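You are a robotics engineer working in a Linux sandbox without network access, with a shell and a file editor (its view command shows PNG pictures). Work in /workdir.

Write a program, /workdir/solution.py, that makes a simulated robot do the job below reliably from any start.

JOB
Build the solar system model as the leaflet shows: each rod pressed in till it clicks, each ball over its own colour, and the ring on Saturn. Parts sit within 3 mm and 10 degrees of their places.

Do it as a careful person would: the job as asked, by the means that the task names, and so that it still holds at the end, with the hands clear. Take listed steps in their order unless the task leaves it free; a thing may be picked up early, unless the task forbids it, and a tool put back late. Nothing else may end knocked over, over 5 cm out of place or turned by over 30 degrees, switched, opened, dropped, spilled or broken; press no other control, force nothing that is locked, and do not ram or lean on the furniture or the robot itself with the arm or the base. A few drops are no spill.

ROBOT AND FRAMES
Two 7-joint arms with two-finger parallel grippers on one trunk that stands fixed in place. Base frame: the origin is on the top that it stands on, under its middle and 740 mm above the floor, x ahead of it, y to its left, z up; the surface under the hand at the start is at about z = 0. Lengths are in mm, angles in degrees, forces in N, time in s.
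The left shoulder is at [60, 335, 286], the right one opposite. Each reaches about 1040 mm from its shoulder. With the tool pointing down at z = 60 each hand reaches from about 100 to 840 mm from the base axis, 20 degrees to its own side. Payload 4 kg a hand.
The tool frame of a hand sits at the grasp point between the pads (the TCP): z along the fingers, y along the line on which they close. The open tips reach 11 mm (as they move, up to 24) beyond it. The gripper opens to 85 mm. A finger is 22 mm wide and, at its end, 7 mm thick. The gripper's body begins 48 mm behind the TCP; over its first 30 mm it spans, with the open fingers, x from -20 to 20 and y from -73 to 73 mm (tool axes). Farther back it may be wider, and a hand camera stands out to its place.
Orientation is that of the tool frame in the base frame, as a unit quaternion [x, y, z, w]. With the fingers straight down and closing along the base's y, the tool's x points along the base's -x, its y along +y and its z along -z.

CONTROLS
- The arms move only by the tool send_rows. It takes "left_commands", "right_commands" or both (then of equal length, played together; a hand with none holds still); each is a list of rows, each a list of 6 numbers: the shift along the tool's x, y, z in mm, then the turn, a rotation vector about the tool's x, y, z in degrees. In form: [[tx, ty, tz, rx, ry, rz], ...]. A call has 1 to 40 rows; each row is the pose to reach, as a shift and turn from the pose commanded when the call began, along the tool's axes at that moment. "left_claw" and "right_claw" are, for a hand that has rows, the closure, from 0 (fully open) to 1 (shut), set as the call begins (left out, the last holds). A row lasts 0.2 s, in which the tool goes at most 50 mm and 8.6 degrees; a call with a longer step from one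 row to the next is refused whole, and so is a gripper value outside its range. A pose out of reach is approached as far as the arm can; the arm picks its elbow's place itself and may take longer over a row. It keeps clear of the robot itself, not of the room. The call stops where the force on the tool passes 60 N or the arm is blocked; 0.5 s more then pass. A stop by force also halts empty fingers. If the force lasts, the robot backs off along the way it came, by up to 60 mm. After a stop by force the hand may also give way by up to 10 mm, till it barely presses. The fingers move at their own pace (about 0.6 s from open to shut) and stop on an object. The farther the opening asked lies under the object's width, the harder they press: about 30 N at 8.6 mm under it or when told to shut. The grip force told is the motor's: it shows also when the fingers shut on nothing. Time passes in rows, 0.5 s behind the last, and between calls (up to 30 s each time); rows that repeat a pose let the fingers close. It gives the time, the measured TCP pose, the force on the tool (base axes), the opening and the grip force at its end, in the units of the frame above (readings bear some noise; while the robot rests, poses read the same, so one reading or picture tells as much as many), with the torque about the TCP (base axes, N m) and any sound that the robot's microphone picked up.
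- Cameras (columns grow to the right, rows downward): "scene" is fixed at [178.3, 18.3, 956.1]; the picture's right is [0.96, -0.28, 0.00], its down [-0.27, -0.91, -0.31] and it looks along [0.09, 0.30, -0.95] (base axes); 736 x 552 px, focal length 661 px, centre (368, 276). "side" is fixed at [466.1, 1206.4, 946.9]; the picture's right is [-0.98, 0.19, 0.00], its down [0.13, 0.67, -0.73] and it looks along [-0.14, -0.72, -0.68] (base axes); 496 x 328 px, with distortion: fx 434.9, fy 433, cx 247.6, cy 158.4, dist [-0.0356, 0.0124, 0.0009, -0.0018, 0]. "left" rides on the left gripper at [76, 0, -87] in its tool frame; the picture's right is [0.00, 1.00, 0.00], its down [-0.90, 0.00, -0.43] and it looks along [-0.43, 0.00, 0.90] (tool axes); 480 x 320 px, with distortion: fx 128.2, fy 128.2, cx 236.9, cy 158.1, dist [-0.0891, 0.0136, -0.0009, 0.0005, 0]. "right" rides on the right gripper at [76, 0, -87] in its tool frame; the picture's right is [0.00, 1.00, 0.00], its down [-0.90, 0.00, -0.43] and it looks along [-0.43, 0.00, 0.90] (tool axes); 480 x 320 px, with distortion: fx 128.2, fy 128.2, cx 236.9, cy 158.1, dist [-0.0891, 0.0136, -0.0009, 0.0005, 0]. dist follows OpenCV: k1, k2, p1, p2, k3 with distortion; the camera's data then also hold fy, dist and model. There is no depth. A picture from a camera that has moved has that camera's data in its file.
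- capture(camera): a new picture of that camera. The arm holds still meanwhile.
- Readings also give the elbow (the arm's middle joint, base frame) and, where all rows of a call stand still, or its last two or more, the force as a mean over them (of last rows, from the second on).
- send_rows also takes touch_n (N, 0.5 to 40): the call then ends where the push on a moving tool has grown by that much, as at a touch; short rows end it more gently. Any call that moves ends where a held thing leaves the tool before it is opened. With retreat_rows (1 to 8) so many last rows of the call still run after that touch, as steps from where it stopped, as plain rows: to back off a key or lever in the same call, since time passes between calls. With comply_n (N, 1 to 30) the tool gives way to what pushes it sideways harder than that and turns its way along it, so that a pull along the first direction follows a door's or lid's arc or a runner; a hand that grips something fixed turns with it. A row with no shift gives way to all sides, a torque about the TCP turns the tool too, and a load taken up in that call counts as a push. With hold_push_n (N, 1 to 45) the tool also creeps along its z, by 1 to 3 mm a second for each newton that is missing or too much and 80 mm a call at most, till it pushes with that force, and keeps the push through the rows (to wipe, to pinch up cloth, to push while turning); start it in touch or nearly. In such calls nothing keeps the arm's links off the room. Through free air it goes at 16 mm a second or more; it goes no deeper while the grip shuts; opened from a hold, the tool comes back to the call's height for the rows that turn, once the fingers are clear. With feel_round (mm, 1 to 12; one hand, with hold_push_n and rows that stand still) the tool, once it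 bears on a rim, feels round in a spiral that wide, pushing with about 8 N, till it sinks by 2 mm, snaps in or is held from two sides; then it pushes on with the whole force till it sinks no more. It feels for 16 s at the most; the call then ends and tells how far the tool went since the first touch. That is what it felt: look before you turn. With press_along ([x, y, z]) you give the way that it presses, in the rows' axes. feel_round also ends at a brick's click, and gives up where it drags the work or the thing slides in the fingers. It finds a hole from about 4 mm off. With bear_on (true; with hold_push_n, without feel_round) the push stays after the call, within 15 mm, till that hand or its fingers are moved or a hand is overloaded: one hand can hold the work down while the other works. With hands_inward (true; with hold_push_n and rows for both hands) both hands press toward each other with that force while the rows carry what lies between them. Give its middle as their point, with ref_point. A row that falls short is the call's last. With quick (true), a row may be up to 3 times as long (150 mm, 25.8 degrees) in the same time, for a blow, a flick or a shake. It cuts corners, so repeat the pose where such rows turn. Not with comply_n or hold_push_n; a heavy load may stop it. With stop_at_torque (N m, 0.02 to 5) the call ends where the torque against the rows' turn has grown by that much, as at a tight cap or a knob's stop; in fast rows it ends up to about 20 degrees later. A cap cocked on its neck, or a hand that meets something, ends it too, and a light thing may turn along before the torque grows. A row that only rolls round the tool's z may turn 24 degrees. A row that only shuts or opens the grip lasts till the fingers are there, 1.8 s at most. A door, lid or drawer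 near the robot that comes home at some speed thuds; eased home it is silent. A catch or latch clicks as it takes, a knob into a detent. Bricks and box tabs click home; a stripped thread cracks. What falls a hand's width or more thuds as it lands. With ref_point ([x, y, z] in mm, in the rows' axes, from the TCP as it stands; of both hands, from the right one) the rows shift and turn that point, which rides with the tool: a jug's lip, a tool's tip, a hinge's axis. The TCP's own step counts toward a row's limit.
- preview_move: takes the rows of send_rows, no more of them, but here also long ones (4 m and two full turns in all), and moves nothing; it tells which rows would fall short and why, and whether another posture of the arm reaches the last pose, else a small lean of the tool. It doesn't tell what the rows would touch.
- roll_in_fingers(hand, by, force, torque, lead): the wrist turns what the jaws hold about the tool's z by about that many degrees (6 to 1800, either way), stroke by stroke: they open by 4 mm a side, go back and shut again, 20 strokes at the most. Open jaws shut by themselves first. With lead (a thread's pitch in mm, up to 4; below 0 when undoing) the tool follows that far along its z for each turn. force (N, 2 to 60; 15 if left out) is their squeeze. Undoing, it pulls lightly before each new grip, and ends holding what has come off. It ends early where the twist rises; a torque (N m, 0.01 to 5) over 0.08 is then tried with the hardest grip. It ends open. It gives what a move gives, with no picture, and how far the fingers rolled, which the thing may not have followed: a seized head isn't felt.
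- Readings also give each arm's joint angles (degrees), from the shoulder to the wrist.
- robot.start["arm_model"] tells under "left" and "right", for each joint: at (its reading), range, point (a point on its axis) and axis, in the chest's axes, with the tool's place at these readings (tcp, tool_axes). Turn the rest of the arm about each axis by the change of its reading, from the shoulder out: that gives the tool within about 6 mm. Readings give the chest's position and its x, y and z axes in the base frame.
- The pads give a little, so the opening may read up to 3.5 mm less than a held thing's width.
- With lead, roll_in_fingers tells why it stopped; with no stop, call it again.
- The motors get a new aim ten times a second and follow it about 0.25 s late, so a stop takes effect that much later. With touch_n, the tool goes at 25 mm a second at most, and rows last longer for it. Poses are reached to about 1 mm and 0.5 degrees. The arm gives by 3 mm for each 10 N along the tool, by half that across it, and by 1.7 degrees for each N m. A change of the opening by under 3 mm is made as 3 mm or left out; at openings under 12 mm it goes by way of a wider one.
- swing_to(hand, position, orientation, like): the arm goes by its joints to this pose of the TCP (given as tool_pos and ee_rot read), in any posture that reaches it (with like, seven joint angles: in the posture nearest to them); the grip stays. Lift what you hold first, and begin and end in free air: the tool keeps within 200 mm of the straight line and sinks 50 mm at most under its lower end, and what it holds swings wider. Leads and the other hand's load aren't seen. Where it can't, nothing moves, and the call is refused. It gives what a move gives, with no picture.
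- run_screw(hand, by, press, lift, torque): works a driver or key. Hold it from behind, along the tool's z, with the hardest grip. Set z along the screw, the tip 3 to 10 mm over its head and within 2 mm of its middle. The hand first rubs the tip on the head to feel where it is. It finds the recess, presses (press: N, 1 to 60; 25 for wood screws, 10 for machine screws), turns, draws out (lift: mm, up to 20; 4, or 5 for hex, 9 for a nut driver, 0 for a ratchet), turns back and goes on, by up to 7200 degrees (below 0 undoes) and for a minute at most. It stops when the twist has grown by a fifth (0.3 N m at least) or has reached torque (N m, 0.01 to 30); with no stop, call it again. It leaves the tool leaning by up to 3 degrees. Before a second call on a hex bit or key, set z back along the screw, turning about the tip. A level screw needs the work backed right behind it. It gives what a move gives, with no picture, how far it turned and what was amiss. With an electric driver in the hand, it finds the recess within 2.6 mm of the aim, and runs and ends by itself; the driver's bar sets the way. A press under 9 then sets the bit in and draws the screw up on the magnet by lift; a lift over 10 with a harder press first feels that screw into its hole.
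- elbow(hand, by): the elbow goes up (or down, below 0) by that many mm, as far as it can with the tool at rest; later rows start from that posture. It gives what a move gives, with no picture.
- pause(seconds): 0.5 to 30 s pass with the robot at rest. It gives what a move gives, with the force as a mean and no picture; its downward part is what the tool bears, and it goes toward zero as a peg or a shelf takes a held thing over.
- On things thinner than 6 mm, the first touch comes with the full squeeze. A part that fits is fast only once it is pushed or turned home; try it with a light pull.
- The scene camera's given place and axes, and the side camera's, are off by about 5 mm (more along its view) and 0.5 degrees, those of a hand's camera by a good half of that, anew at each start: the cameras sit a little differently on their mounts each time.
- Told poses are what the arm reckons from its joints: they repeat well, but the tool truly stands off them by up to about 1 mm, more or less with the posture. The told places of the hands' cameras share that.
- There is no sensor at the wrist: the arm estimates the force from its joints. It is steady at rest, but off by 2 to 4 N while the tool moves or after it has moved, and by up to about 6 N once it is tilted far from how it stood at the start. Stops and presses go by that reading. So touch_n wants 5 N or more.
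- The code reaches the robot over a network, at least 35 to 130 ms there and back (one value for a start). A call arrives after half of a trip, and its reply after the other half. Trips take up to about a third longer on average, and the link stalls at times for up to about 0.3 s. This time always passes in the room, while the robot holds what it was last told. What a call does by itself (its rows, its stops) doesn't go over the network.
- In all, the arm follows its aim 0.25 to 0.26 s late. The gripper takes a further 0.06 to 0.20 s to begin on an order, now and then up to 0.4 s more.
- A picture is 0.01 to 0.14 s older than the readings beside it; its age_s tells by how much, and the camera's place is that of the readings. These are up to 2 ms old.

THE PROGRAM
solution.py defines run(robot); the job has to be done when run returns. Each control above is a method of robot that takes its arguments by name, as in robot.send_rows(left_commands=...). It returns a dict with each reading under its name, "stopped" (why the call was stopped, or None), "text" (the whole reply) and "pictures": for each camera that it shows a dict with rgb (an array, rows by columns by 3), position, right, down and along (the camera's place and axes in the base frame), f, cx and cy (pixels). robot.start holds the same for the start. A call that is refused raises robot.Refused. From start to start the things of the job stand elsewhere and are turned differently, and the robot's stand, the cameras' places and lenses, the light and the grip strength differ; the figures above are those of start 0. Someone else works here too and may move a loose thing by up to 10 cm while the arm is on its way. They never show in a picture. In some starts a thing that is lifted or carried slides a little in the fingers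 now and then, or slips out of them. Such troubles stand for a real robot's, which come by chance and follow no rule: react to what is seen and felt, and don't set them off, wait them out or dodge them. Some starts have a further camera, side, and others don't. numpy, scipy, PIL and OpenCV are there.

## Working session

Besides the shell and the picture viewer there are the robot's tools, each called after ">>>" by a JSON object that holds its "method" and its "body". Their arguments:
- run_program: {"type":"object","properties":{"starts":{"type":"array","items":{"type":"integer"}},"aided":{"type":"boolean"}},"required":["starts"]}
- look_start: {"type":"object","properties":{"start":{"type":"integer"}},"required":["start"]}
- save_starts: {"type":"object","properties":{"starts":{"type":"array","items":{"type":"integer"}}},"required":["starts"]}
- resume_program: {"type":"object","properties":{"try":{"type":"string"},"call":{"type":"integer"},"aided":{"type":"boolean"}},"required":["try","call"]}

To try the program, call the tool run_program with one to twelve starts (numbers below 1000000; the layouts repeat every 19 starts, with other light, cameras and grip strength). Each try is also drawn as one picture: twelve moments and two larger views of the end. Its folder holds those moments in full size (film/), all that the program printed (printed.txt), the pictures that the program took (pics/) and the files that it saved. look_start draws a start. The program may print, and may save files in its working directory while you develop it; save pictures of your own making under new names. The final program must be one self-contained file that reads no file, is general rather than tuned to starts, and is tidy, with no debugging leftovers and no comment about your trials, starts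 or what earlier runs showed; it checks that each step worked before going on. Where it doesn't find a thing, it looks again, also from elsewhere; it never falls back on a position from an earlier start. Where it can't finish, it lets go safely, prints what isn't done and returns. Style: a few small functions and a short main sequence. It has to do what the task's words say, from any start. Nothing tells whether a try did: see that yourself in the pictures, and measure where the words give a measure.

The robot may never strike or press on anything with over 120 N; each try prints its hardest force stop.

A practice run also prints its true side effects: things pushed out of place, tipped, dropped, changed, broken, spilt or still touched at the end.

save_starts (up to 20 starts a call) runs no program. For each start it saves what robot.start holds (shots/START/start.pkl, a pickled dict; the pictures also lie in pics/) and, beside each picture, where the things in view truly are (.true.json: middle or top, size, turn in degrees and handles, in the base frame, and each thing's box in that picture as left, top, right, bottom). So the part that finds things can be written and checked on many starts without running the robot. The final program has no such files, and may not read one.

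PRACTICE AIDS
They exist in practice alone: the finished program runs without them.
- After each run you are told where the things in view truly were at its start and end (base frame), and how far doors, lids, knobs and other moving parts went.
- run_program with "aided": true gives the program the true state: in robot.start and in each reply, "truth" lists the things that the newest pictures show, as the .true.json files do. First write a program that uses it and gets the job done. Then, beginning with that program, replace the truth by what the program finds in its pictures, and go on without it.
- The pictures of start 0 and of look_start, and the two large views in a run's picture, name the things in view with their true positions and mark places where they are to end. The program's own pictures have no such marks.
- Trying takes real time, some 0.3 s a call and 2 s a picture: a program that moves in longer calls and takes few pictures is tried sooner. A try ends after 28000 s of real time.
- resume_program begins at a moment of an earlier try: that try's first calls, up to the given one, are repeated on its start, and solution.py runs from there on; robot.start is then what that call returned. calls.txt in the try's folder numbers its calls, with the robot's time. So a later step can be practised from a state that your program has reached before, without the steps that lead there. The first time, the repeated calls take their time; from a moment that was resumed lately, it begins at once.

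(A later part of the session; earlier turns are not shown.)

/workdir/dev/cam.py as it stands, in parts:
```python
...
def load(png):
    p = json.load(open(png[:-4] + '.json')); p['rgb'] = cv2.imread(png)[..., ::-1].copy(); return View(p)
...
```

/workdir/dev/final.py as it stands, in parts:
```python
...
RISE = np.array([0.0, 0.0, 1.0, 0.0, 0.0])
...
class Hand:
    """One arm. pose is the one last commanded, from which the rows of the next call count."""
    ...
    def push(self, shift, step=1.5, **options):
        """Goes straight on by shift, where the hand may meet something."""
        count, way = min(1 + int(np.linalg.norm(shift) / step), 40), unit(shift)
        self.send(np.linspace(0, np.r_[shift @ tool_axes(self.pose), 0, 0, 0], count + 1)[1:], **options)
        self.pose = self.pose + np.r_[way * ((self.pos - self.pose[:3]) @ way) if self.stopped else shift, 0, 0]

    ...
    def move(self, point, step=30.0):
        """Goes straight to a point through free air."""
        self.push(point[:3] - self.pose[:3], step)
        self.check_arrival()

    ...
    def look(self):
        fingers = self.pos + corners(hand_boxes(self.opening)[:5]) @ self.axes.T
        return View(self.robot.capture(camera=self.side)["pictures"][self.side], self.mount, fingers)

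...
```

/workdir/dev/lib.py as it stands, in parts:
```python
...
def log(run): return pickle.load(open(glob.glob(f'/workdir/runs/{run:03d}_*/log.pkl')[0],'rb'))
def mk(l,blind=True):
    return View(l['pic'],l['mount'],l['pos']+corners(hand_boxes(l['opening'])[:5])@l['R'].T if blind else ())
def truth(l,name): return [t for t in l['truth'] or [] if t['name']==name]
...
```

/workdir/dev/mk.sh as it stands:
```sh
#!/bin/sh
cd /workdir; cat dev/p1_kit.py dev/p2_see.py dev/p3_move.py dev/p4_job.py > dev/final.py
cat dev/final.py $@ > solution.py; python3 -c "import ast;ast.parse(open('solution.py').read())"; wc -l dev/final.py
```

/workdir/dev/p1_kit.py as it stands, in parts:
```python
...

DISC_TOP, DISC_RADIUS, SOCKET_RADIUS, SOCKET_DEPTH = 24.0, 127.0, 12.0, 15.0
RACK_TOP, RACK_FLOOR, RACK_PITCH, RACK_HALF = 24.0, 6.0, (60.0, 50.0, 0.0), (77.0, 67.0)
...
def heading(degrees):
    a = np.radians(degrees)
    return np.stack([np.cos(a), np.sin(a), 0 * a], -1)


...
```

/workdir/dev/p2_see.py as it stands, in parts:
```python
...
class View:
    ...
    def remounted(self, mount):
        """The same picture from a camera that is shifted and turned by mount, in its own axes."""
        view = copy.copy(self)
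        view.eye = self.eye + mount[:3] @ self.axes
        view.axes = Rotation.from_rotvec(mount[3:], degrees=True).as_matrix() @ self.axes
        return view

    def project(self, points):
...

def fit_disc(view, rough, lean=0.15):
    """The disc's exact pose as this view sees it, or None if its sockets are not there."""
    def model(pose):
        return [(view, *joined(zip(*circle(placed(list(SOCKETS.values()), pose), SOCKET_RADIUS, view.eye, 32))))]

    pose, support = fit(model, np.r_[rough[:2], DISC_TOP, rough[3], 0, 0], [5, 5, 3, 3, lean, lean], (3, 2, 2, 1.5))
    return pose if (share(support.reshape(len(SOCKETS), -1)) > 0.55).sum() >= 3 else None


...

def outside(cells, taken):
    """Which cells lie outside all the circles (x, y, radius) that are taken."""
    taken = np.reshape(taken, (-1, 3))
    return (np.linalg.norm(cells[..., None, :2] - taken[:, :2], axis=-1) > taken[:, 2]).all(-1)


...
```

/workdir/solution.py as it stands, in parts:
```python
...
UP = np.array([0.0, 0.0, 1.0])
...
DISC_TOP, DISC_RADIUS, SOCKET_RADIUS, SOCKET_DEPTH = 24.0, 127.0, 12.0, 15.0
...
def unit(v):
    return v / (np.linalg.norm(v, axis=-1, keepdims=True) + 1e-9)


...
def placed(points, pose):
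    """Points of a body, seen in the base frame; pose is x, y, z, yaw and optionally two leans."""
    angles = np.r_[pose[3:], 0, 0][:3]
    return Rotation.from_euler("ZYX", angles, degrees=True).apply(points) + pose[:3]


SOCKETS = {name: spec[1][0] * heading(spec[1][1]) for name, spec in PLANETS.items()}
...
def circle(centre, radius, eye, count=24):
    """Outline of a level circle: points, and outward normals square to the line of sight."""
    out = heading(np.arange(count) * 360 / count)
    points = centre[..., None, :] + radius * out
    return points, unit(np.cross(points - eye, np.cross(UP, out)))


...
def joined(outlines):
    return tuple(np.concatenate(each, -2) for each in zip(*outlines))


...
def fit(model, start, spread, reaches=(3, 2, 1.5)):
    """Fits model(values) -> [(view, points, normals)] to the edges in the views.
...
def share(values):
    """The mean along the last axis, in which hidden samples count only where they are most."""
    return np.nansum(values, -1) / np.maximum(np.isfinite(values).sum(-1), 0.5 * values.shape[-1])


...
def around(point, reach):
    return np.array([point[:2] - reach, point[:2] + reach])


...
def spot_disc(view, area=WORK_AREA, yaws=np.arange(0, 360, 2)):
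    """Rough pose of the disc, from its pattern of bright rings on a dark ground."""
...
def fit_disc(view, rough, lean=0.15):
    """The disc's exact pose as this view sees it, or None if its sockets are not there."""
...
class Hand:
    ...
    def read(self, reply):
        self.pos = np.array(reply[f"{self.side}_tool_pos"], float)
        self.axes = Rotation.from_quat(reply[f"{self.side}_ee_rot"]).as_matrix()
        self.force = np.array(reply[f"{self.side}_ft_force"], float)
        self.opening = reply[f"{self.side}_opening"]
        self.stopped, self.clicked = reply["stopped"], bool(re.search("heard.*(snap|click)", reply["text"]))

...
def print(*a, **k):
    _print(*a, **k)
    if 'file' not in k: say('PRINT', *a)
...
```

View /workdir/tmp/m1.png

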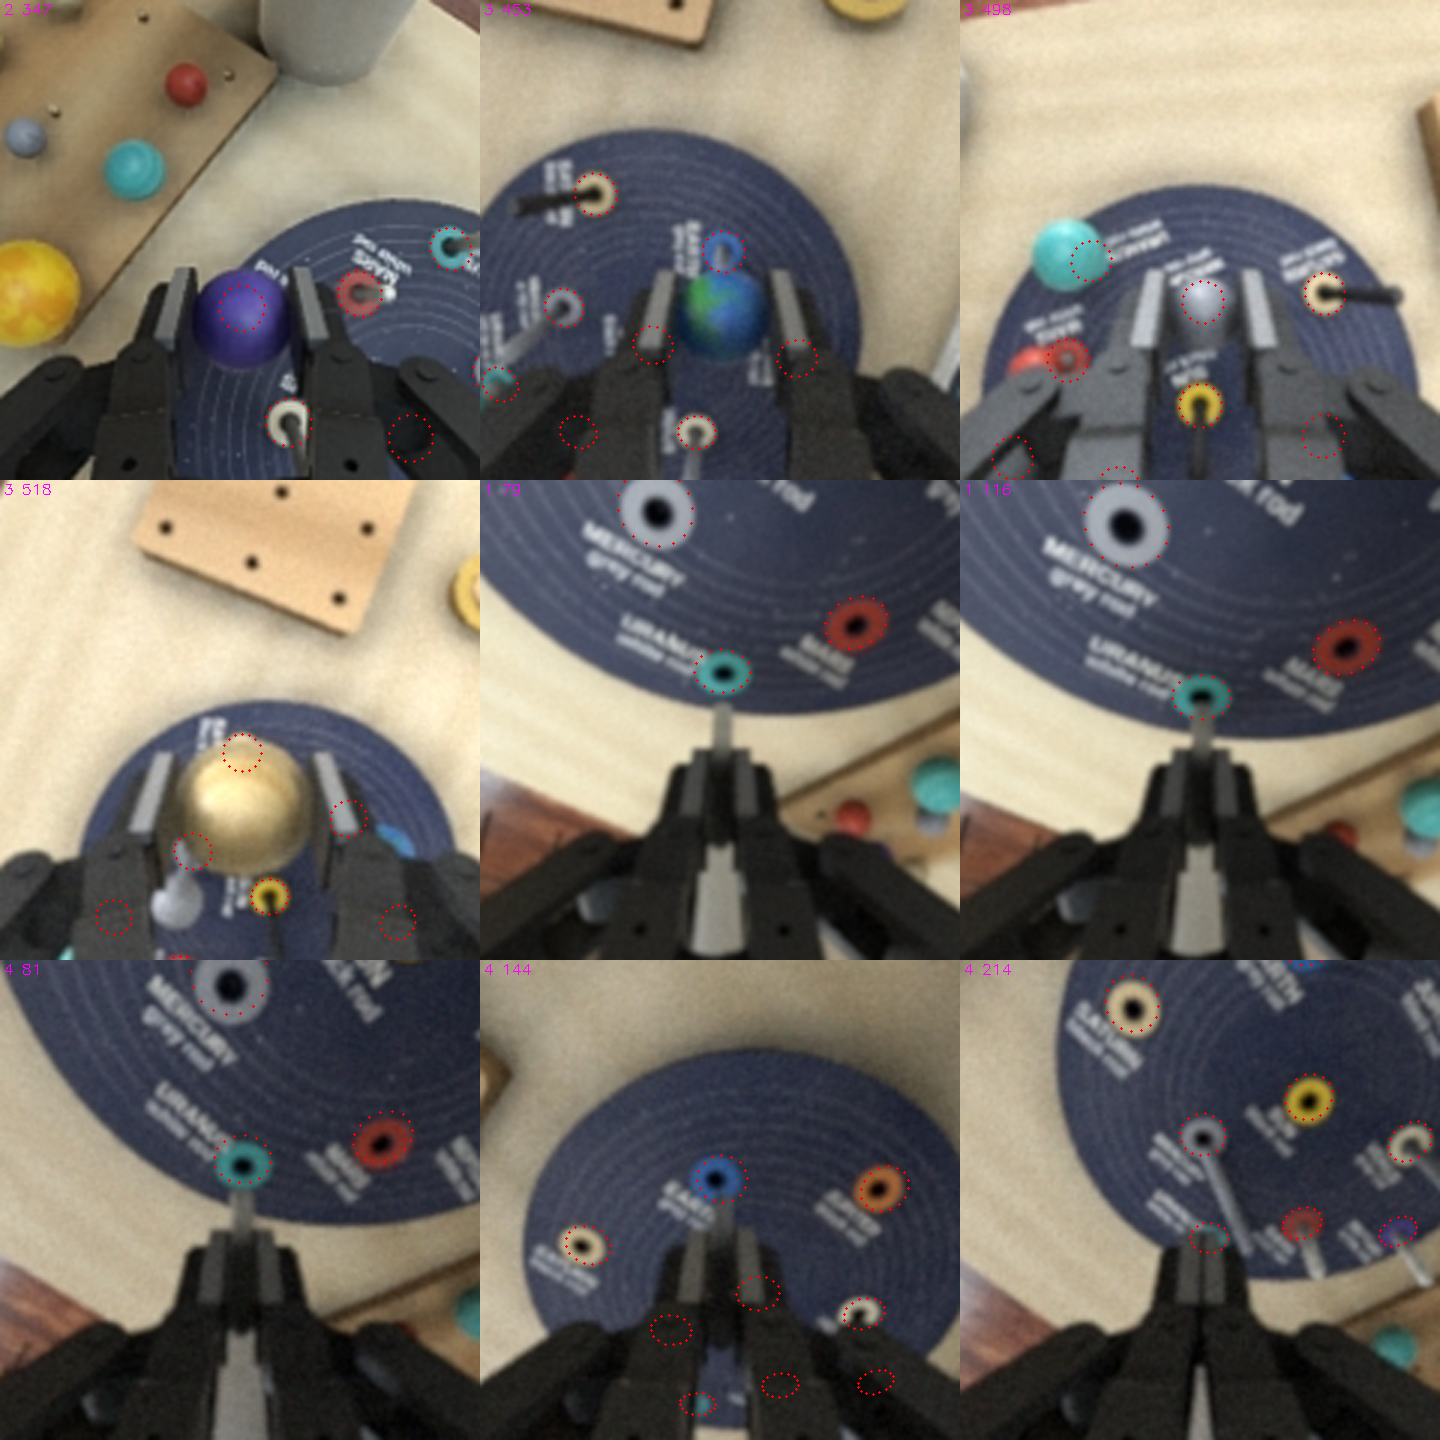

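```bash
cd /workdir && grep -l feel_round runs/*/solution.py; cat >> dev/lib.py <<'E'
def L(r): return pickle.load(open(f'/workdir/runs/{r}/log.pkl','rb'))
E
cat > tmp/a.py <<'E'
exec(open('dev/lib.py').read())
S=list(SOCKETS.values())
for r in ('013_start0','015_start1','015_start2','015_start3','015_start4'):
    ls=[l for l in L(r) if l['part'] is None]
    for l in ls:
        v=mk(l); d=fit_disc(v,spot_disc(v,around(l['disc'],130)),0.6)
        if d is None: print(r,l['call'],None); continue
        def model(p):
            pts,n=circle(np.zeros(3),p[0],np.zeros(3),120)
            pts=placed(pts,d); out=unit(pts-d[:3]); keep=((pts-v.eye)*out).sum(1)>10
            return pts,out,keep
        keep=model([127])[2]
        def m2(p):
            pts,out,_=model(p); return [(v,pts[keep],unit(np.cross(pts-v.eye,np.cross(UP,out)))[keep]), (v, *joined(zip(*circle(placed(S, d), SOCKET_RADIUS, v.eye, 32))))]
        p,sup=fit(m2,[127],[3])
        _,s2=fit(lambda pose:[(v, *joined(zip(*circle(placed(S, pose), SOCKET_RADIUS, v.eye, 32))))],d,[5,5,3,3,.6,.6],(1.5,))
        print(r,l['call'],l['hand'],d.round(2).tolist(),'R',p.round(2),round(share(sup[:keep.sum()]),2),share(s2.reshape(9,-1)))
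    print([ (t['centre'],t['size'],t.get('turn')) for t in truth(ls[-1],'orbit disc')])
E
python3 tmp/a.py
```

```text
runs/004_start0/solution.py
013_start0 6 left [338.67, 312.28, 20.51, 216.91, -0.27, -0.19] R [127.] 1.0 [0.9 1.  1.  1.  1.  1.  1.  1.  1. ]
013_start0 8 left [337.75, 310.45, 21.04, 216.61, 0.07, -0.47] R [126.8] 0.98 [0.8 1.  1.  1.  1.  1.  1.  1.  1. ]
013_start0 10 left [338.13, 313.86, 20.91, 216.62, 0.36, -0.0] R [127.] 0.99 [0.8 0.9 1.  1.  1.  1.  1.  1.  1. ]
013_start0 12 left [343.05, 311.08, 20.74, 216.85, -0.02, 0.25] R [127.] 1.0 [0.8 0.7 1.  1.  1.  1.  1.  1.  1. ]
013_start0 14 left [343.41, 310.2, 20.8, 216.64, -0.42, 0.2] R [127.3] 1.0 [1. 1. 1. 1. 1. 1. 1. 1. 1.]
013_start0 17 right [335.93, 309.44, 28.09, 216.35, -0.22, 0.2] R [127.6] 1.0 [1.  0.9 1.  0.9 1.  1.  1.  1.  1. ]
013_start0 19 right [340.27, 312.83, 31.65, 216.71, -0.39, 0.09] R [127.5] 1.0 [0.9 0.9 1.  0.9 1.  1.  1.  1.  1. ]
013_start0 21 right [341.5, 315.25, 30.83, 216.6, -0.15, -0.21] R [127.5] 1.0 [0.8 1.  1.  0.9 1.  1.  1.  1.  1. ]
013_start0 23 right [343.54, 313.61, 30.58, 216.54, -0.23, -0.37] R [127.6] 1.0 [0.8 1.  1.  0.9 1.  1.  1.  1.  1. ]
013_start0 25 right [343.23, 307.57, 29.17, 216.42, 0.11, 0.14] R [127.5] 1.0 [0.8 1.  0.9 0.9 1.  1.  1.  1.  1. ]
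[([341.0, 312.0, 12.0], [256.0, 256.0, 24.0], None)]
015_start1 6 left [332.91, 301.97, 17.94, 236.99, -0.3, -0.13] R [127.] 0.99 [0.9 1.  1.  1.  1.  1.  1.  1.  1. ]
015_start1 8 left [334.49, 307.49, 18.55, 236.83, 0.08, -0.14] R [127.2] 0.99 [0.8 1.  1.  1.  1.  1.  1.  1.  1. ]
015_start1 10 left [341.05, 307.62, 18.74, 236.81, 0.09, 0.08] R [127.] 0.99 [0.9 1.  0.9 1.  1.  0.9 1.  1.  1. ]
015_start1 13 left [341.73, 297.26, 18.24, 236.76, -0.14, 0.34] R [127.1] 0.98 [0.9 1.  1.  0.9 1.  1.  1.  1.  1. ]
015_start1 16 left [343.44, 300.94, 18.03, 237.04, -0.24, -0.11] R [126.8] 0.99 [0.8 1.  1.  1.  1.  1.  1.  1.  1. ]
015_start1 19 right [335.26, 296.62, 20.1, 236.96, -0.52, -0.17] R [128.] 1.0 [1.  1.  0.9 1.  1.  1.  1.  1.  1. ]
015_start1 21 right [330.83, 305.23, 25.75, 237.08, 0.03, -0.31] R [127.9] 1.0 [0.9 1.  0.9 0.9 1.  1.  1.  1.  1. ]
015_start1 23 right [334.92, 309.26, 23.34, 237.04, 0.23, -0.26] R [128.] 0.99 [1.  1.  1.  0.9 1.  1.  1.  1.  1. ]
015_start1 25 right [341.6, 308.77, 23.22, 237.05, 0.27, 0.01] R [127.9] 1.0 [0.9 1.  0.9 0.9 1.  1.  1.  1.  1. ]
015_start1 27 right [343.86, 298.72, 21.3, 236.98, -0.1, 0.53] R [127.9] 1.0 [0.9 1.  0.9 0.9 1.  1.  1.  1.  1. ]
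[([338.0, 302.0, 12.0], [256.0, 256.0, 24.0], None)]
015_start2 6 left [317.86, 328.41, 20.17, 229.33, -0.31, -0.29] R [127.6] 1.0 [1.  1.  1.  0.9 1.  1.  1.  0.9 1. ]
015_start2 8 left [319.23, 330.03, 21.4, 229.36, 0.05, -0.05] R [127.5] 1.0 [0.9 1.  1.  0.9 1.  1.  1.  1.  1. ]
015_start2 10 left [317.09, 327.77, 20.04, 229.32, 0.25, 0.18] R [127.8] 1.0 [0.7 1.  0.9 0.9 1.  1.  1.  1.  1. ]
015_start2 13 left [318.19, 328.23, 20.39, 229.33, -0.53, -0.02] R [127.8] 1.0 [1.  0.9 1.  0.9 1.  1.  1.  1.  1. ]
015_start2 17 left [317.21, 325.53, 21.4, 229.36, -0.32, 0.16] R [127.5] 1.0 [0.9 1.  1.  0.9 1.  1.  1.  1.  1. ]
015_start2 21 right [318.79, 327.41, 24.02, 229.28, -0.22, -0.0] R [127.9] 1.0 [1.  0.9 1.  0.9 1.  1.  1.  1.  1. ]
015_start2 23 right [317.2, 327.08, 23.92, 229.31, -0.11, 0.07] R [127.9] 1.0 [0.9 1.  0.9 0.9 1.  1.  1.  1.  1. ]
015_start2 25 right [317.08, 327.94, 24.18, 229.31, -0.14, 0.11] R [127.8] 1.0 [1. 1. 1. 1. 1. 1. 1. 1. 1.]
015_start2 27 right [317.64, 328.69, 23.98, 229.33, -0.38, 0.13] R [127.9] 1.0 [0.8 1.  1.  0.9 1.  1.  1.  1.  1. ]
015_start2 29 right [318.65, 328.41, 24.03, 229.34, -0.23, 0.03] R [127.9] 1.0 [0.9 1.  0.9 0.9 1.  1.  1.  1.  1. ]
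[([318.0, 328.0, 12.0], [256.0, 256.0, 24.0], None)]
015_start3 6 left [345.68, 308.29, 24.35, 238.15, 0.08, 0.12] R [127.9] 1.0 [0.9 0.9 1.  0.9 1.  1.  1.  1.  1. ]
015_start3 8 left [346.7, 307.53, 22.66, 238.27, 0.08, 0.21] R [127.9] 1.0 [0.8 0.9 0.9 0.9 1.  1.  1.  1.  1. ]
015_start3 10 left [347.28, 306.17, 22.46, 238.23, -0.02, 0.15] R [127.9] 1.0 [0.9 1.  0.9 0.9 1.  0.9 1.  1.  1. ]
015_start3 12 left [346.13, 304.03, 24.38, 238.14, 0.14, -0.14] R [127.7] 1.0 [0.9 1.  1.  1.  1.  1.  1.  1.  1. ]
015_start3 14 left [344.46, 305.97, 22.89, 238.21, 0.12, 0.01] R [128.] 1.0 [1.  0.9 1.  0.9 1.  1.  1.  1.  1. ]
015_start3 17 right [343.84, 305.26, 28.56, 238.11, -0.04, 0.04] R [127.2] 0.96 [1. 1. 1. 1. 1. 1. 1. 1. 1.]
015_start3 19 right [345.78, 304.96, 28.86, 238.22, -0.06, -0.15] R [127.3] 1.0 [0.9 1.  1.  1.  1.  1.  1.  1.  1. ]
015_start3 21 right [344.39, 306.16, 28.72, 238.18, -0.1, -0.2] R [127.3] 1.0 [0.7 1.  1.  0.9 1.  1.  1.  1.  1. ]
015_start3 23 right [343.47, 306.45, 28.41, 238.21, -0.24, -0.19] R [127.3] 1.0 [0.9 1.  1.  1.  1.  1.  1.  1.  1. ]
015_start3 25 right [345.67, 306.29, 28.75, 238.19, -0.2, 0.06] R [127.3] 1.0 [0.9 1.  0.9 1.  1.  1.  1.  1.  1. ]
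[([346.0, 306.0, 12.0], [256.0, 256.0, 24.0], None)]
015_start4 6 left [338.23, 327.81, 29.77, 230.51, 0.16, -0.1] R [127.2] 0.98 [0.7 1.  1.  1.  1.  1.  1.  1.  1. ]
015_start4 8 left [341.36, 331.15, 23.18, 230.45, 0.18, -0.44] R [127.3] 0.94 [0.7 0.9 0.9 1.  1.  0.9 1.  1.  1. ]
015_start4 10 left [347.59, 327.5, 23.4, 230.35, 0.62, -0.0] R [127.3] 0.99 [0.8 1.  1.  1.  1.  1.  1.  1.  1. ]
015_start4 12 left [344.06, 320.41, 28.15, 230.65, -0.02, -0.13] R [127.] 0.99 [0.8 1.  1.  1.  1.  1.  1.  1.  1. ]
015_start4 14 left [336.04, 318.77, 25.55, 230.39, -0.28, 0.24] R [127.4] 0.98 [1.  0.9 1.  0.9 1.  1.  1.  1.  1. ]
015_start4 17 right [342.69, 319.99, 25.86, 230.38, -0.36, 0.53] R [128.1] 1.0 [1.  0.9 1.  0.9 1.  1.  1.  1.  1. ]
015_start4 19 right [339.59, 320.82, 26.15, 230.94, -0.35, 0.01] R [128.1] 1.0 [0.9 0.9 0.9 0.9 1.  1.  1.  1.  1. ]
015_start4 21 right [338.1, 324.56, 26.16, 230.73, -0.38, -0.34] R [128.] 1.0 [0.9 0.9 1.  0.9 1.  1.  1.  0.9 1. ]
015_start4 23 right [340.24, 327.2, 26.19, 230.72, -0.12, -0.38] R [128.] 1.0 [0.8 1.  1.  0.9 1.  1.  1.  1.  1. ]
015_start4 25 right [345.8, 325.11, 25.95, 230.55, 0.47, 0.27] R [128.] 1.0 [0.9 0.9 0.9 1.  1.  1.  1.  1.  1. ]
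[([342.0, 324.0, 12.0], [256.0, 256.0, 24.0], None)]
```

```bash
cd /workdir && python3 - <<'E'
import re
s=open('dev/p2_see.py').read()
a=s.index('def fit_disc('); b=s.index('def outside(')
s=s[:a]+'''def fit_disc(view, rough, trusted=False):
    """The disc's exact pose as this view sees it, or None if its sockets and its rim are not there."""
    start, out = np.r_[rough[:2], DISC_TOP, rough[3], 0, 0], heading(np.arange(0, 360, 3))
    skyline = out[((placed(DISC_RADIUS * out, start) - view.eye) * placed(out, [0, 0, 0, start[3]])).sum(1) > 10]

    def model(pose):
        rim = placed(DISC_RADIUS * skyline, pose)
        sockets = joined(zip(*circle(placed(list(SOCKETS.values()), pose), SOCKET_RADIUS, view.eye, 32)))
        return [(view, *sockets), (view, rim, unit(np.cross(rim - view.eye, np.cross(UP, rim - pose[:3]))))]

    spread = [3, 3, 0.5, 1, 0.1, 0.1] if trusted else [10, 10, 10, 3, 0.6, 0.6]
    pose, support = fit(model, start, spread, (3, 2, 2, 1.5))
    sockets, rim = np.split(support, [32 * len(SOCKETS)])
    found = (share(sockets.reshape(-1, 32)) > 0.55).sum()
    return pose if found >= 4 or (trusted and found and np.nansum(rim) > 20) else None


def calibrate(views, discs):
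    """The camera's mount and the disc's pose on which several views agree; and how far one still disagrees."""
    sockets = list(SOCKETS.values())
    seen = [view.project(placed(sockets, disc)) for view, disc in zip(views, discs)]

    def misfit(v):
        true, play = placed(sockets, [v[6], v[7], DISC_TOP, v[8]]), v[9:].reshape(-1, 3)
        gaps = [view.remounted(v[:6]).project(true + p) - pixels for view, pixels, p in zip(views, seen, play)]
        return np.r_[np.ravel(gaps) / 0.1, v[:3] / 3, v[3:6] / 0.2, v[9:] / 0.5]

    best = least_squares(misfit, np.r_[np.zeros(6), discs[-1][[0, 1, 3]], np.zeros(3 * len(views))]).x
    return best[:6], np.insert(best[6:9], 2, DISC_TOP), np.abs(best[9:]).max()


'''+s[b:]
open('dev/p2_see.py','w').write(s)
s=open('dev/p1_kit.py').read()
s=s.replace('24.0, 127.0, 12.0','24.0, 128.0, 12.0')
open('dev/p1_kit.py','w').write(s)
E
cat > tmp/a.py <<'E'
exec(open('dev/lib.py').read())
np.set_printoptions(precision=2)
for r in ('013_start0','015_start1','015_start2','015_start3','015_start4'):
    lg=L(r); mounts={}
    T=truth(lg[0],'orbit disc')[0]['centre']
    for side in ('left','right'):
        ls=[l for l in lg if l['part'] is None and l['hand']==side]
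        vs=[mk(l) for l in ls]; ds=[fit_disc(v,spot_disc(v,around(l['disc'],130))) for v,l in zip(vs,ls)]
        m,d,e=calibrate(vs,ds); mounts[side]=m
        print(r,side,m,d,round(e,2),T)
    for l in lg:
        if l['stage']=='carry':
            old=fit_disc(mk(l),l['disc'],True)
            l['mount']=mounts[l['hand']]
            p=fit_disc(mk(l),d,True)
            n=l['part'].split()[-1] if 'rod' in l['part'] else l['part'].split()[0]
            f=lambda p: None if p is None else (placed(SOCKETS[n],p)-placed(SOCKETS[n],d))
            print('   ',l['call'],l['hand'],l['part'],f(old),f(p),None if p is None else p[3]-d[3])
E
python3 tmp/a.py
```

```text
013_start0 left [ 0.99 -0.97 -5.01  0.39 -0.24 -0.21] [340.76 311.67  24.   216.66] 0.34 [341.0, 312.0, 12.0]
013_start0 right [-1.37  0.96  6.63  0.08 -0.33  0.07] [340.81 312.19  24.   216.72] 0.28 [341.0, 312.0, 12.0]
    46 left white rod of neptune [-0.26 -0.38 -0.12] [ 0.17 -0.52  0.76] -0.000654688026003214
    78 left white rod of uranus [-0.11 -0.84 -0.12] [ 0.34 -0.76  0.72] -0.027886146229434416
    108 left white rod of mars [-0.19 -0.65 -0.33] [ 0.24 -0.8   0.52] 0.04339712166714094
    141 left grey rod of earth [-0.05 -0.55 -0.55] [ 0.09 -0.55  0.33] -0.11066279462355055
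    183 left grey rod of venus [-0.47 -0.47 -0.67] [-0.15 -0.52  0.25] -0.0025089336874941637
    216 left grey rod of mercury [-0.41 -0.84 -0.54] [-0.09 -0.77  0.34] -0.04641335032553684
    249 left black rod of saturn [-0.22 -0.89 -0.58] [-0.15 -0.91  0.16] -0.1447040486949902
    281 left black rod of jupiter [-0.3  -0.09 -0.68] [-0.22 -0.04  0.16] -0.0648134104193332
    313 left black rod of sun [-0.2  -0.55 -0.65] [-0.01 -0.56  0.25] 0.022295863808324157
    340 right neptune ball [-0.05  0.15  0.4 ] [ 0.04 -0.08  0.29] 0.027787309293643148
    363 right uranus ball [ 0.07 -0.14  0.25] [-0.19 -0.29  0.33] 0.03656389101723789
    382 right mars ball [0.49 0.08 0.27] [0.16 0.06 0.12] -0.08429075260156083
    409 right earth ball [ 0.01 -0.05 -0.15] [-0.26  0.06  0.26] -0.002574058477108565
    435 right venus ball [ 0.4   0.17 -0.03] [0.02 0.06 0.26] -0.008670141218175331
    459 right mercury ball [ 0.2  -0.25  0.22] [-0.1  -0.28  0.39] -0.053737234228179886
015_start1 left [ 4.43  1.   -7.25  0.14 -0.21 -0.  ] [338.08 301.97  24.   237.02] 0.27 [338.0, 302.0, 12.0]
015_start1 right [ 3.15  4.87  0.76  0.4  -0.12  0.03] [337.75 302.32  24.   237.1 ] 0.25 [338.0, 302.0, 12.0]
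    46 left white rod of neptune [ 0.21 -0.22 -0.37] [ 0.7  -0.42  0.57] -0.06004744351028535
    79 left white rod of uranus [-0.27 -0.89 -0.46] [ 0.45 -0.76  0.24] -0.10469850320720298
015_start2 left [-0.2   0.7  -3.7   0.36  0.04 -0.09] [318.03 327.91  24.   229.27] 0.21 [318.0, 328.0, 12.0]
015_start2 right [ 1.   -0.02 -0.15 -0.01  0.02  0.07] [318.03 327.91  24.   229.37] 0.24 [318.0, 328.0, 12.0]
    47 left white rod of neptune [-0.33  0.59 -0.03] [-0.23  0.55  0.4 ] -0.09923389326354481
    79 left white rod of uranus [-0.11 -0.22  0.13] [ 0.   -0.15  0.45] -0.0971029090596005
    109 left white rod of mars [-0.54  0.03  0.06] [-0.39  0.06  0.46] -0.06942798619775203
    140 left grey rod of earth [-0.3  -0.17  0.2 ] [-0.31 -0.18  0.48] -0.10339822541641297
    176 left grey rod of venus [-0.49  0.   -0.08] [-0.41 -0.01  0.33] -0.0642802250632144
    210 left grey rod of mercury [-0.35 -0.23 -0.  ] [-0.28 -0.21  0.33] -0.10269051310859822
    241 left black rod of saturn [-0.08 -0.11  0.28] [-0.06 -0.13  0.5 ] -0.14971753814759836
    273 left black rod of jupiter [-0.19  0.2   0.04] [-0.21  0.22  0.36] -0.1323740135825915
    312 left black rod of sun [-0.29  0.02 -0.3 ] [-0.24  0.    0.06] -0.07307362596392863
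    347 right neptune ball [-0.3   0.71  0.31] [-0.34  0.29  0.04] -0.12338104075524825
    348 left neptune ball [-2.79  0.44 -0.27] [-1.08  0.48 -0.32] -0.11010205144955876
    349 right neptune ball [-0.51  0.89  0.18] [-0.53  0.45 -0.1 ] -0.18344908564847628
015_start3 left [ 0.46  2.02 -0.13  0.01  0.12  0.09] [345.93 306.22  24.   238.24] 0.22 [346.0, 306.0, 12.0]
015_start3 right [ 0.35 -2.36  3.62  0.14 -0.04  0.14] [344.97 306.73  24.   238.34] 0.51 [346.0, 306.0, 12.0]
    44 left white rod of neptune [ 0.76 -0.54 -0.27] [ 0.74 -0.54 -0.13] -0.047800380597834646
    73 left white rod of uranus [ 0.61 -0.54 -0.02] [ 0.6  -0.54  0.11] -0.13561955716136254
    136 left white rod of mars [ 0.62 -0.51 -0.01] [ 0.61 -0.52  0.13] -0.02015633642375292
    168 left grey rod of earth [ 0.69 -0.6   0.39] [ 0.66 -0.59  0.44] -0.09586788493555787
    204 left grey rod of venus [ 0.65 -0.74  0.18] [ 0.64 -0.73  0.29] -0.08187592709003866
    237 left grey rod of mercury [ 0.51 -0.85 -0.  ] [ 0.5  -0.84  0.1 ] -0.07856791782347727
    270 left black rod of saturn [ 1.07 -0.57  0.24] [ 1.05 -0.57  0.28] -0.1412992892738032
    309 left black rod of jupiter [ 1.04 -0.42  0.23] [ 1.03 -0.39  0.31] -0.07970091977304605
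    347 left black rod of sun [ 0.86 -0.77 -0.08] [ 0.85 -0.74  0.02] -0.10264471305382017
    377 right neptune ball [ 0.56 -0.45 -0.48] [ 0.3  -0.61 -0.04] -0.062441078812639716
    405 right uranus ball [ 0.3   0.07 -0.17] [ 0.55 -0.17  0.49] -0.02260389785280381
    429 right mars ball [0.19 0.04 0.09] [ 0.52 -0.16  0.76] -0.08760344873812187
    453 right earth ball [-0.53  0.07 -0.54] [-0.55 -0.08 -0.02] 0.12205686960422213
    472 right venus ball [-0.12  0.15 -0.44] [-0.37 -0.07 -0.02] -0.1530462570350437
    498 right mercury ball [ 0.05 -0.3  -0.03] [ 0.42 -0.37  0.46] 0.04694480614250551
    518 right saturn ball [-0.96 -0.16 -0.14] [-0.88 -0.59  0.  ] 0.3733016148152899
    519 left saturn ball [ 1.14 -0.71 -0.21] [ 1.11 -0.29 -0.25] -0.2499909438558916
    520 right saturn ball [-0.1  -0.62 -0.21] [-0.37 -1.    0.02] 0.04602722942411219
015_start4 left [ 2.23  3.4   3.29  0.36 -0.14 -0.38] [341.12 324.04  24.   230.23] 0.9 [342.0, 324.0, 12.0]
015_start4 right [ 2.   -0.35  2.16 -0.02 -0.4  -0.32] [341.97 323.91  24.   230.52] 0.16 [342.0, 324.0, 12.0]
    45 left white rod of neptune [-0.89  0.26  0.24] [-0.46  0.34  1.19] -0.2533930566592346
    81 left white rod of uranus [-1.27 -0.34  0.08] [-0.83  0.11  0.86] -0.25869664751490973
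    112 left white rod of mars [-1.41  0.15 -0.01] [-0.86  0.54  0.88] -0.24082146739723953
    144 left grey rod of earth [-0.78  0.04 -0.14] [-0.71  0.08  0.74] -0.378211009507595
    182 left grey rod of venus [-1.07  0.28 -0.2 ] [-0.8   0.31  0.65] -0.2395879816648403
    214 left grey rod of mercury [-0.84 -0.65 -0.61] [-0.54 -0.36  0.22] -0.29744650826458496
    215 right grey rod of mercury None None None
```

```bash
cd /workdir && cat > tmp/a.py <<'E'
exec(open('dev/lib.py').read())
np.set_printoptions(precision=2)
_fit=fit; last={}
def fit(*a,**k):
    r=_fit(*a,**k); last['s']=r[1]; return r
def st():
    s,rim=np.split(last['s'],[288]); return int((share(s.reshape(-1,32))>0.55).sum()),round(float(np.nansum(rim))),round(float(np.nanmean(rim)),2), round(float(np.nanmean(s)),2)
rng=np.random.default_rng(0)
for r in ('013_start0','015_start2','015_start3'):
    for l in L(r):
        if l['stage']=='carry' and ('ball' in l['part'] or 'sun' in l['part']):
            v=mk(l); p=fit_disc(v,l['disc'],True); a=st(); bad=[]
            for i in range(12):
                d=l['disc']+np.r_[heading(rng.uniform(0,360))*rng.uniform(8,60),rng.uniform(-10,10)]
                q=fit_disc(v,d,True)
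                if q is not None: bad.append((st(),np.round(q[:4]-p[:4],1).tolist()))
            print(l['call'],l['part'],a,bad)
E
python3 tmp/a.py 2>&1 | grep -v Warn
```

```text
313 black rod of sun (6, 85, 0.92, 0.88) []
340 neptune ball (3, 39, 1.0, 0.72) []
363 uranus ball (4, 51, 0.95, 0.74) [((1, 21, 0.37, 0.38), [-38.8, 22.2, -0.6, 4.5])]
382 mars ball (3, 56, 0.92, 0.73) [((2, 20, 0.31, 0.44), [44.7, 21.8, -0.6, -7.1]), ((1, 24, 0.39, 0.48), [23.0, -6.8, 0.3, 0.9])]
409 earth ball (5, 61, 0.98, 0.88) []
435 venus ball (7, 80, 0.87, 0.8) [((1, 26, 0.35, 0.38), [-19.9, -37.2, -0.2, -6.5]), ((2, 34, 0.38, 0.45), [-6.6, -5.2, 1.5, 5.3]), ((1, 33, 0.37, 0.38), [41.0, -5.9, -0.1, -3.7]), ((1, 32, 0.31, 0.36), [16.1, 38.7, -0.3, -6.4]), ((1, 32, 0.33, 0.38), [30.7, 14.5, -0.7, 4.2]), ((1, 29, 0.3, 0.44), [11.5, 24.7, -0.1, -9.8])]
459 mercury ball (4, 48, 0.91, 0.77) []
312 black rod of sun (6, 86, 0.96, 0.92) [((1, 33, 0.31, 0.3), [48.9, -1.3, 0.6, -0.8])]
347 neptune ball (2, 47, 0.92, 0.66) []
348 neptune ball (5, 24, 1.0, 0.96) [((5, 23, 1.0, 0.94), [0.0, -0.2, -0.1, 0.2])]
349 neptune ball (2, 51, 0.97, 0.66) []
347 black rod of sun (8, 85, 0.94, 0.86) [((2, 28, 0.32, 0.48), [-14.8, 9.6, 0.6, 9.0]), ((3, 27, 0.3, 0.45), [3.9, 3.2, -0.5, -3.4]), ((1, 22, 0.23, 0.27), [19.6, 33.9, 0.5, -0.0])]
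377 neptune ball (8, 87, 0.92, 0.84) [((2, 25, 0.29, 0.4), [-20.3, 1.7, 1.1, -6.2])]
405 uranus ball (4, 57, 0.95, 0.79) []
429 mars ball (5, 63, 0.94, 0.75) []
453 earth ball (4, 60, 1.0, 0.92) []
472 venus ball (6, 69, 0.92, 0.84) [((1, 21, 0.22, 0.33), [45.2, 3.5, 0.6, 3.3])]
498 mercury ball (2, 48, 0.9, 0.75) []
518 saturn ball (1, 25, 1.0, 0.49) []
519 saturn ball (4, 26, 0.95, 0.78) [((5, 16, 0.57, 0.68), [3.7, 4.4, 0.1, 6.7])]
520 saturn ball (1, 25, 1.0, 0.55) []
```

```bash
cd /workdir && python3 - <<'E'
s=open('dev/p2_see.py').read()
s=s.replace('''    found = (share(sockets.reshape(-1, 32)) > 0.55).sum()
    return pose if found >= 4 or (trusted and found and np.nansum(rim) > 20) else None
''','''    found, rimmed = (share(sockets.reshape(-1, 32)) > 0.55).sum(), np.nansum(rim) / max(np.isfinite(rim).sum(), 20)
    return pose if (found >= 4 and rimmed > 0.6) or (trusted and found and rimmed > 0.72) else None
''')
open('dev/p2_see.py','w').write(s)
E
cat > dev/x_hop.py <<'E'

def run(robot):
    np.set_printoptions(precision=2, suppress=True, linewidth=200)
    h = Hand(robot, 'left')
    seat = np.array([240.1, 328.2, 57.6, 0, -20.])
    h.pose = seat + 37 * RISE
    def hop(x, y, n=5.5, step=1.5):
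        above = seat + [x, y, 0, 0, 0] + 19 * RISE
        h.move(above, step=8); p0 = h.pos.copy(); f0 = h.force.copy()
        h.push(-24 * UP, step=step, touch_n=n)
        print(f'{x:5.1f} {y:5.1f} n={n} h={h.pos[2]-seat[2]:5.1f}', 'err0', (p0 - above[:3])[:2], 'defl', (h.pos - p0)[:2], 'dF', h.force - f0)
        h.push((above[2] - h.pose[2]) * UP, step=4)
    for x in (-4, -3, -2, -1, 0, 0.5, 1, 1.5, 2, 3, 4, 5): hop(x, 0.4)
    for y in (-3, -2, -1, 1, 2, 3): hop(0.8, y)
    for x, y in ((0, 0), (-1, 0.4), (2.5, 0.4), (0.8, 2), (0.8, -1.2), (-2, 0.4)): hop(x, y, 9)
    for x, y in ((0, 0), (-1, 0.4), (2.5, 0.4), (0.8, 2), (0.8, -1.2), (6, 0)): hop(x, y, 12)
    h.look()
E
sh dev/mk.sh dev/x_hop.py
```

```text
843 dev/final.py
```

>>> {"method": "resume_program", "body": {"try": "015_start1", "call": 79}}

```text
start 1: the program ran to its end; ended at 316 s after 91 calls; force stops 0; side effects: ss rod uranus is still touched; picture: runs/016_start1/film.png
truly, at the start (base frame, mm): orbit disc middle [338.0, 302.0, 12.0], turned -123.0 degrees; sun ball middle [217.0, 139.0, 39.0], turned -135.0 degrees; mercury ball middle [103.0, 181.0, 23.0], turned -145.0 degrees; venus ball middle [10.0, 162.0, 25.0], turned -127.0 degrees; earth ball middle [166.0, 88.0, 26.0], turned -135.0 degrees; mars ball middle [110.0, 241.0, 24.0], turned -126.0 degrees; jupiter ball middle [115.0, 37.0, 35.0], turned -135.0 degrees; saturn ball middle [55.0, 98.0, 30.0], turned -135.0 degrees; uranus ball middle [157.0, 199.0, 28.0], turned -135.0 degrees; neptune ball middle [46.0, 209.0, 28.0], turned -135.0 degrees; planet ring middle [560.0, 434.0, 17.0], turned 132.0 degrees; long rod middle [460.0, 467.0, 57.0], turned 135.0 degrees; medium rod middle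 [417.0, 509.0, 46.0], turned 135.0 degrees; medium rod middle [453.0, 544.0, 46.0], turned 135.0 degrees; medium rod middle [488.0, 580.0, 46.0], turned 135.0 degrees; short rod middle [375.0, 552.0, 35.0], turned 135.0 degrees
truly, at the end (base frame, mm): orbit disc middle [338.0, 302.0, 12.0], turned -123.0 degrees; sun ball middle [217.0, 139.0, 39.0], turned -135.0 degrees; mercury ball middle [103.0, 181.0, 23.0], turned -145.0 degrees; venus ball middle [10.0, 162.0, 25.0], turned -127.0 degrees; earth ball middle [166.0, 88.0, 26.0], turned -135.0 degrees; mars ball middle [110.0, 241.0, 24.0], turned -126.0 degrees; jupiter ball middle [115.0, 37.0, 35.0], turned -135.0 degrees; saturn ball middle [55.0, 98.0, 30.0], turned -135.0 degrees; uranus ball middle [157.0, 199.0, 28.0], turned -135.0 degrees; neptune ball middle [46.0, 209.0, 28.0], turned -135.0 degrees; planet ring middle [560.0, 434.0, 17.0], turned 132.0 degrees; long rod middle [460.0, 467.0, 57.0], turned 135.0 degrees; medium rod middle [417.0, 509.0, 46.0], turned 135.0 degrees; medium rod middle [453.0, 544.0, 46.0], turned 135.0 degrees; medium rod middle [488.0, 580.0, 46.0], turned 135.0 degrees; short rod middle [270.0, 213.0, 38.0], turned 19.0 degrees
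 -4.0   0.4 n=5.5 h= 14.9 err0 [0.9 1. ] defl [ 0.8 -0.2] dF [ 0.2 -0.4 -0.2]
 -3.0   0.4 n=5.5 h= 14.4 err0 [2.  1.1] defl [ 0.2 -0.2] dF [0.2 0.1 0.7]
 -2.0   0.4 n=5.5 h= 13.3 err0 [1.6 0.2] defl [0.5 0.5] dF [ 0.  -0.5 -0.5]
 -1.0   0.4 n=5.5 h=  1.3 err0 [1.2 0.6] defl [0.2 0. ] dF [ 1.1 -0.9  1.4]
  0.0   0.4 n=5.5 h=  1.2 err0 [1.1 1.5] defl [-0.1 -1. ] dF [-0.3  1.3  0.9]
  0.5   0.4 n=5.5 h= 12.9 err0 [0.9 1.1] defl [ 0.  -0.1] dF [0.5 0.3 0.6]
  1.0   0.4 n=5.5 h= 13.3 err0 [0.9 0.6] defl [-0.1  0.5] dF [ 0.  -0.1  1.3]
  1.5   0.4 n=5.5 h= 13.6 err0 [1.  0.4] defl [-0.4  0.7] dF [-0.1 -0.3  1.3]
  2.0   0.4 n=5.5 h= 14.2 err0 [1.5 1.3] defl [-0.6 -0.4] dF [-0.1 -0.2  1. ]
  3.0   0.4 n=5.5 h= 14.9 err0 [1.4 1.3] defl [-0.4 -0.4] dF [0.7 0.  1. ]
  4.0   0.4 n=5.5 h= 14.9 err0 [1.5 0.1] defl [-0.9  0.6] dF [-0.1 -0.1  0.8]
  5.0   0.4 n=5.5 h= 14.8 err0 [1.7 0.7] defl [-0.9  0.5] dF [ 0.  -0.6  0.3]
  0.8  -3.0 n=5.5 h= 15.0 err0 [1.1 0.9] defl [0.2 0.1] dF [-0.1 -0.4  0.7]
  0.8  -2.0 n=5.5 h= 14.9 err0 [1.8 1. ] defl [0. 0.] dF [-0.3  0.2  0.6]
  0.8  -1.0 n=5.5 h= 13.9 err0 [0.7 0.7] defl [0.5 0.2] dF [0.1 0.7 0.4]
  0.8   1.0 n=5.5 h= 13.4 err0 [1.1 1. ] defl [ 0.1 -0.4] dF [-0.2 -0.2  0.3]
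  0.8   2.0 n=5.5 h= 14.0 err0 [1.1 1.4] defl [-0.1 -0.8] dF [-0.2 -0.4  0.4]
  0.8   3.0 n=5.5 h= 15.0 err0 [1.7 0.6] defl [-0.7  0.1] dF [-0.3  0.2  0.4]
  0.0   0.0 n=9 h=  1.2 err0 [1.3 0.5] defl [-0.4  0.5] dF [-1.2 -0.3  1.3]
 -1.0   0.4 n=9 h=  1.3 err0 [1. 1.] defl [ 0.5 -0.3] dF [ 1.6 -0.8  0.6]
  2.5   0.4 n=9 h= 14.6 err0 [1.5 1.1] defl [-0.4 -0.3] dF [ 0.3 -0.7  1.4]
  0.8   2.0 n=9 h= 13.2 err0 [0.7 0.5] defl [ 0.  -0.2] dF [-0.4  0.1 -0.5]
  0.8  -1.2 n=9 h= 13.3 err0 [1.2 1.1] defl [-0.4  0.8] dF [0.  0.3 0.4]
 -2.0   0.4 n=9 h= 12.6 err0 [1.1 1.2] defl [ 0.9 -0.3] dF [-0.2  0.3  0.9]
  0.0   0.0 n=12 h=  1.0 err0 [0.8 0.8] defl [-0.1  0.2] dF [ 0.9 -0.2  2.8]
 -1.0   0.4 n=12 h=  1.0 err0 [1.  1.3] defl [ 0.3 -0.5] dF [-0.4  0.4  2.3]
  2.5   0.4 n=12 h= 14.6 err0 [1.2 1.1] defl [-0.5 -0.2] dF [0.  0.2 0.3]
  0.8   2.0 n=12 h= 13.0 err0 [0.6 0.6] defl [-0.4 -0.4] dF [0.  0.6 0.8]
  0.8  -1.2 n=12 h= 12.8 err0 [0.7 0.6] defl [-0.3  1.2] dF [-0.8  0.   0.5]
  6.0   0.0 n=12 h= 14.5 err0 [0.8 0.9] defl [-0.1  0. ] dF [ 0.2 -0.4  0.6]
```

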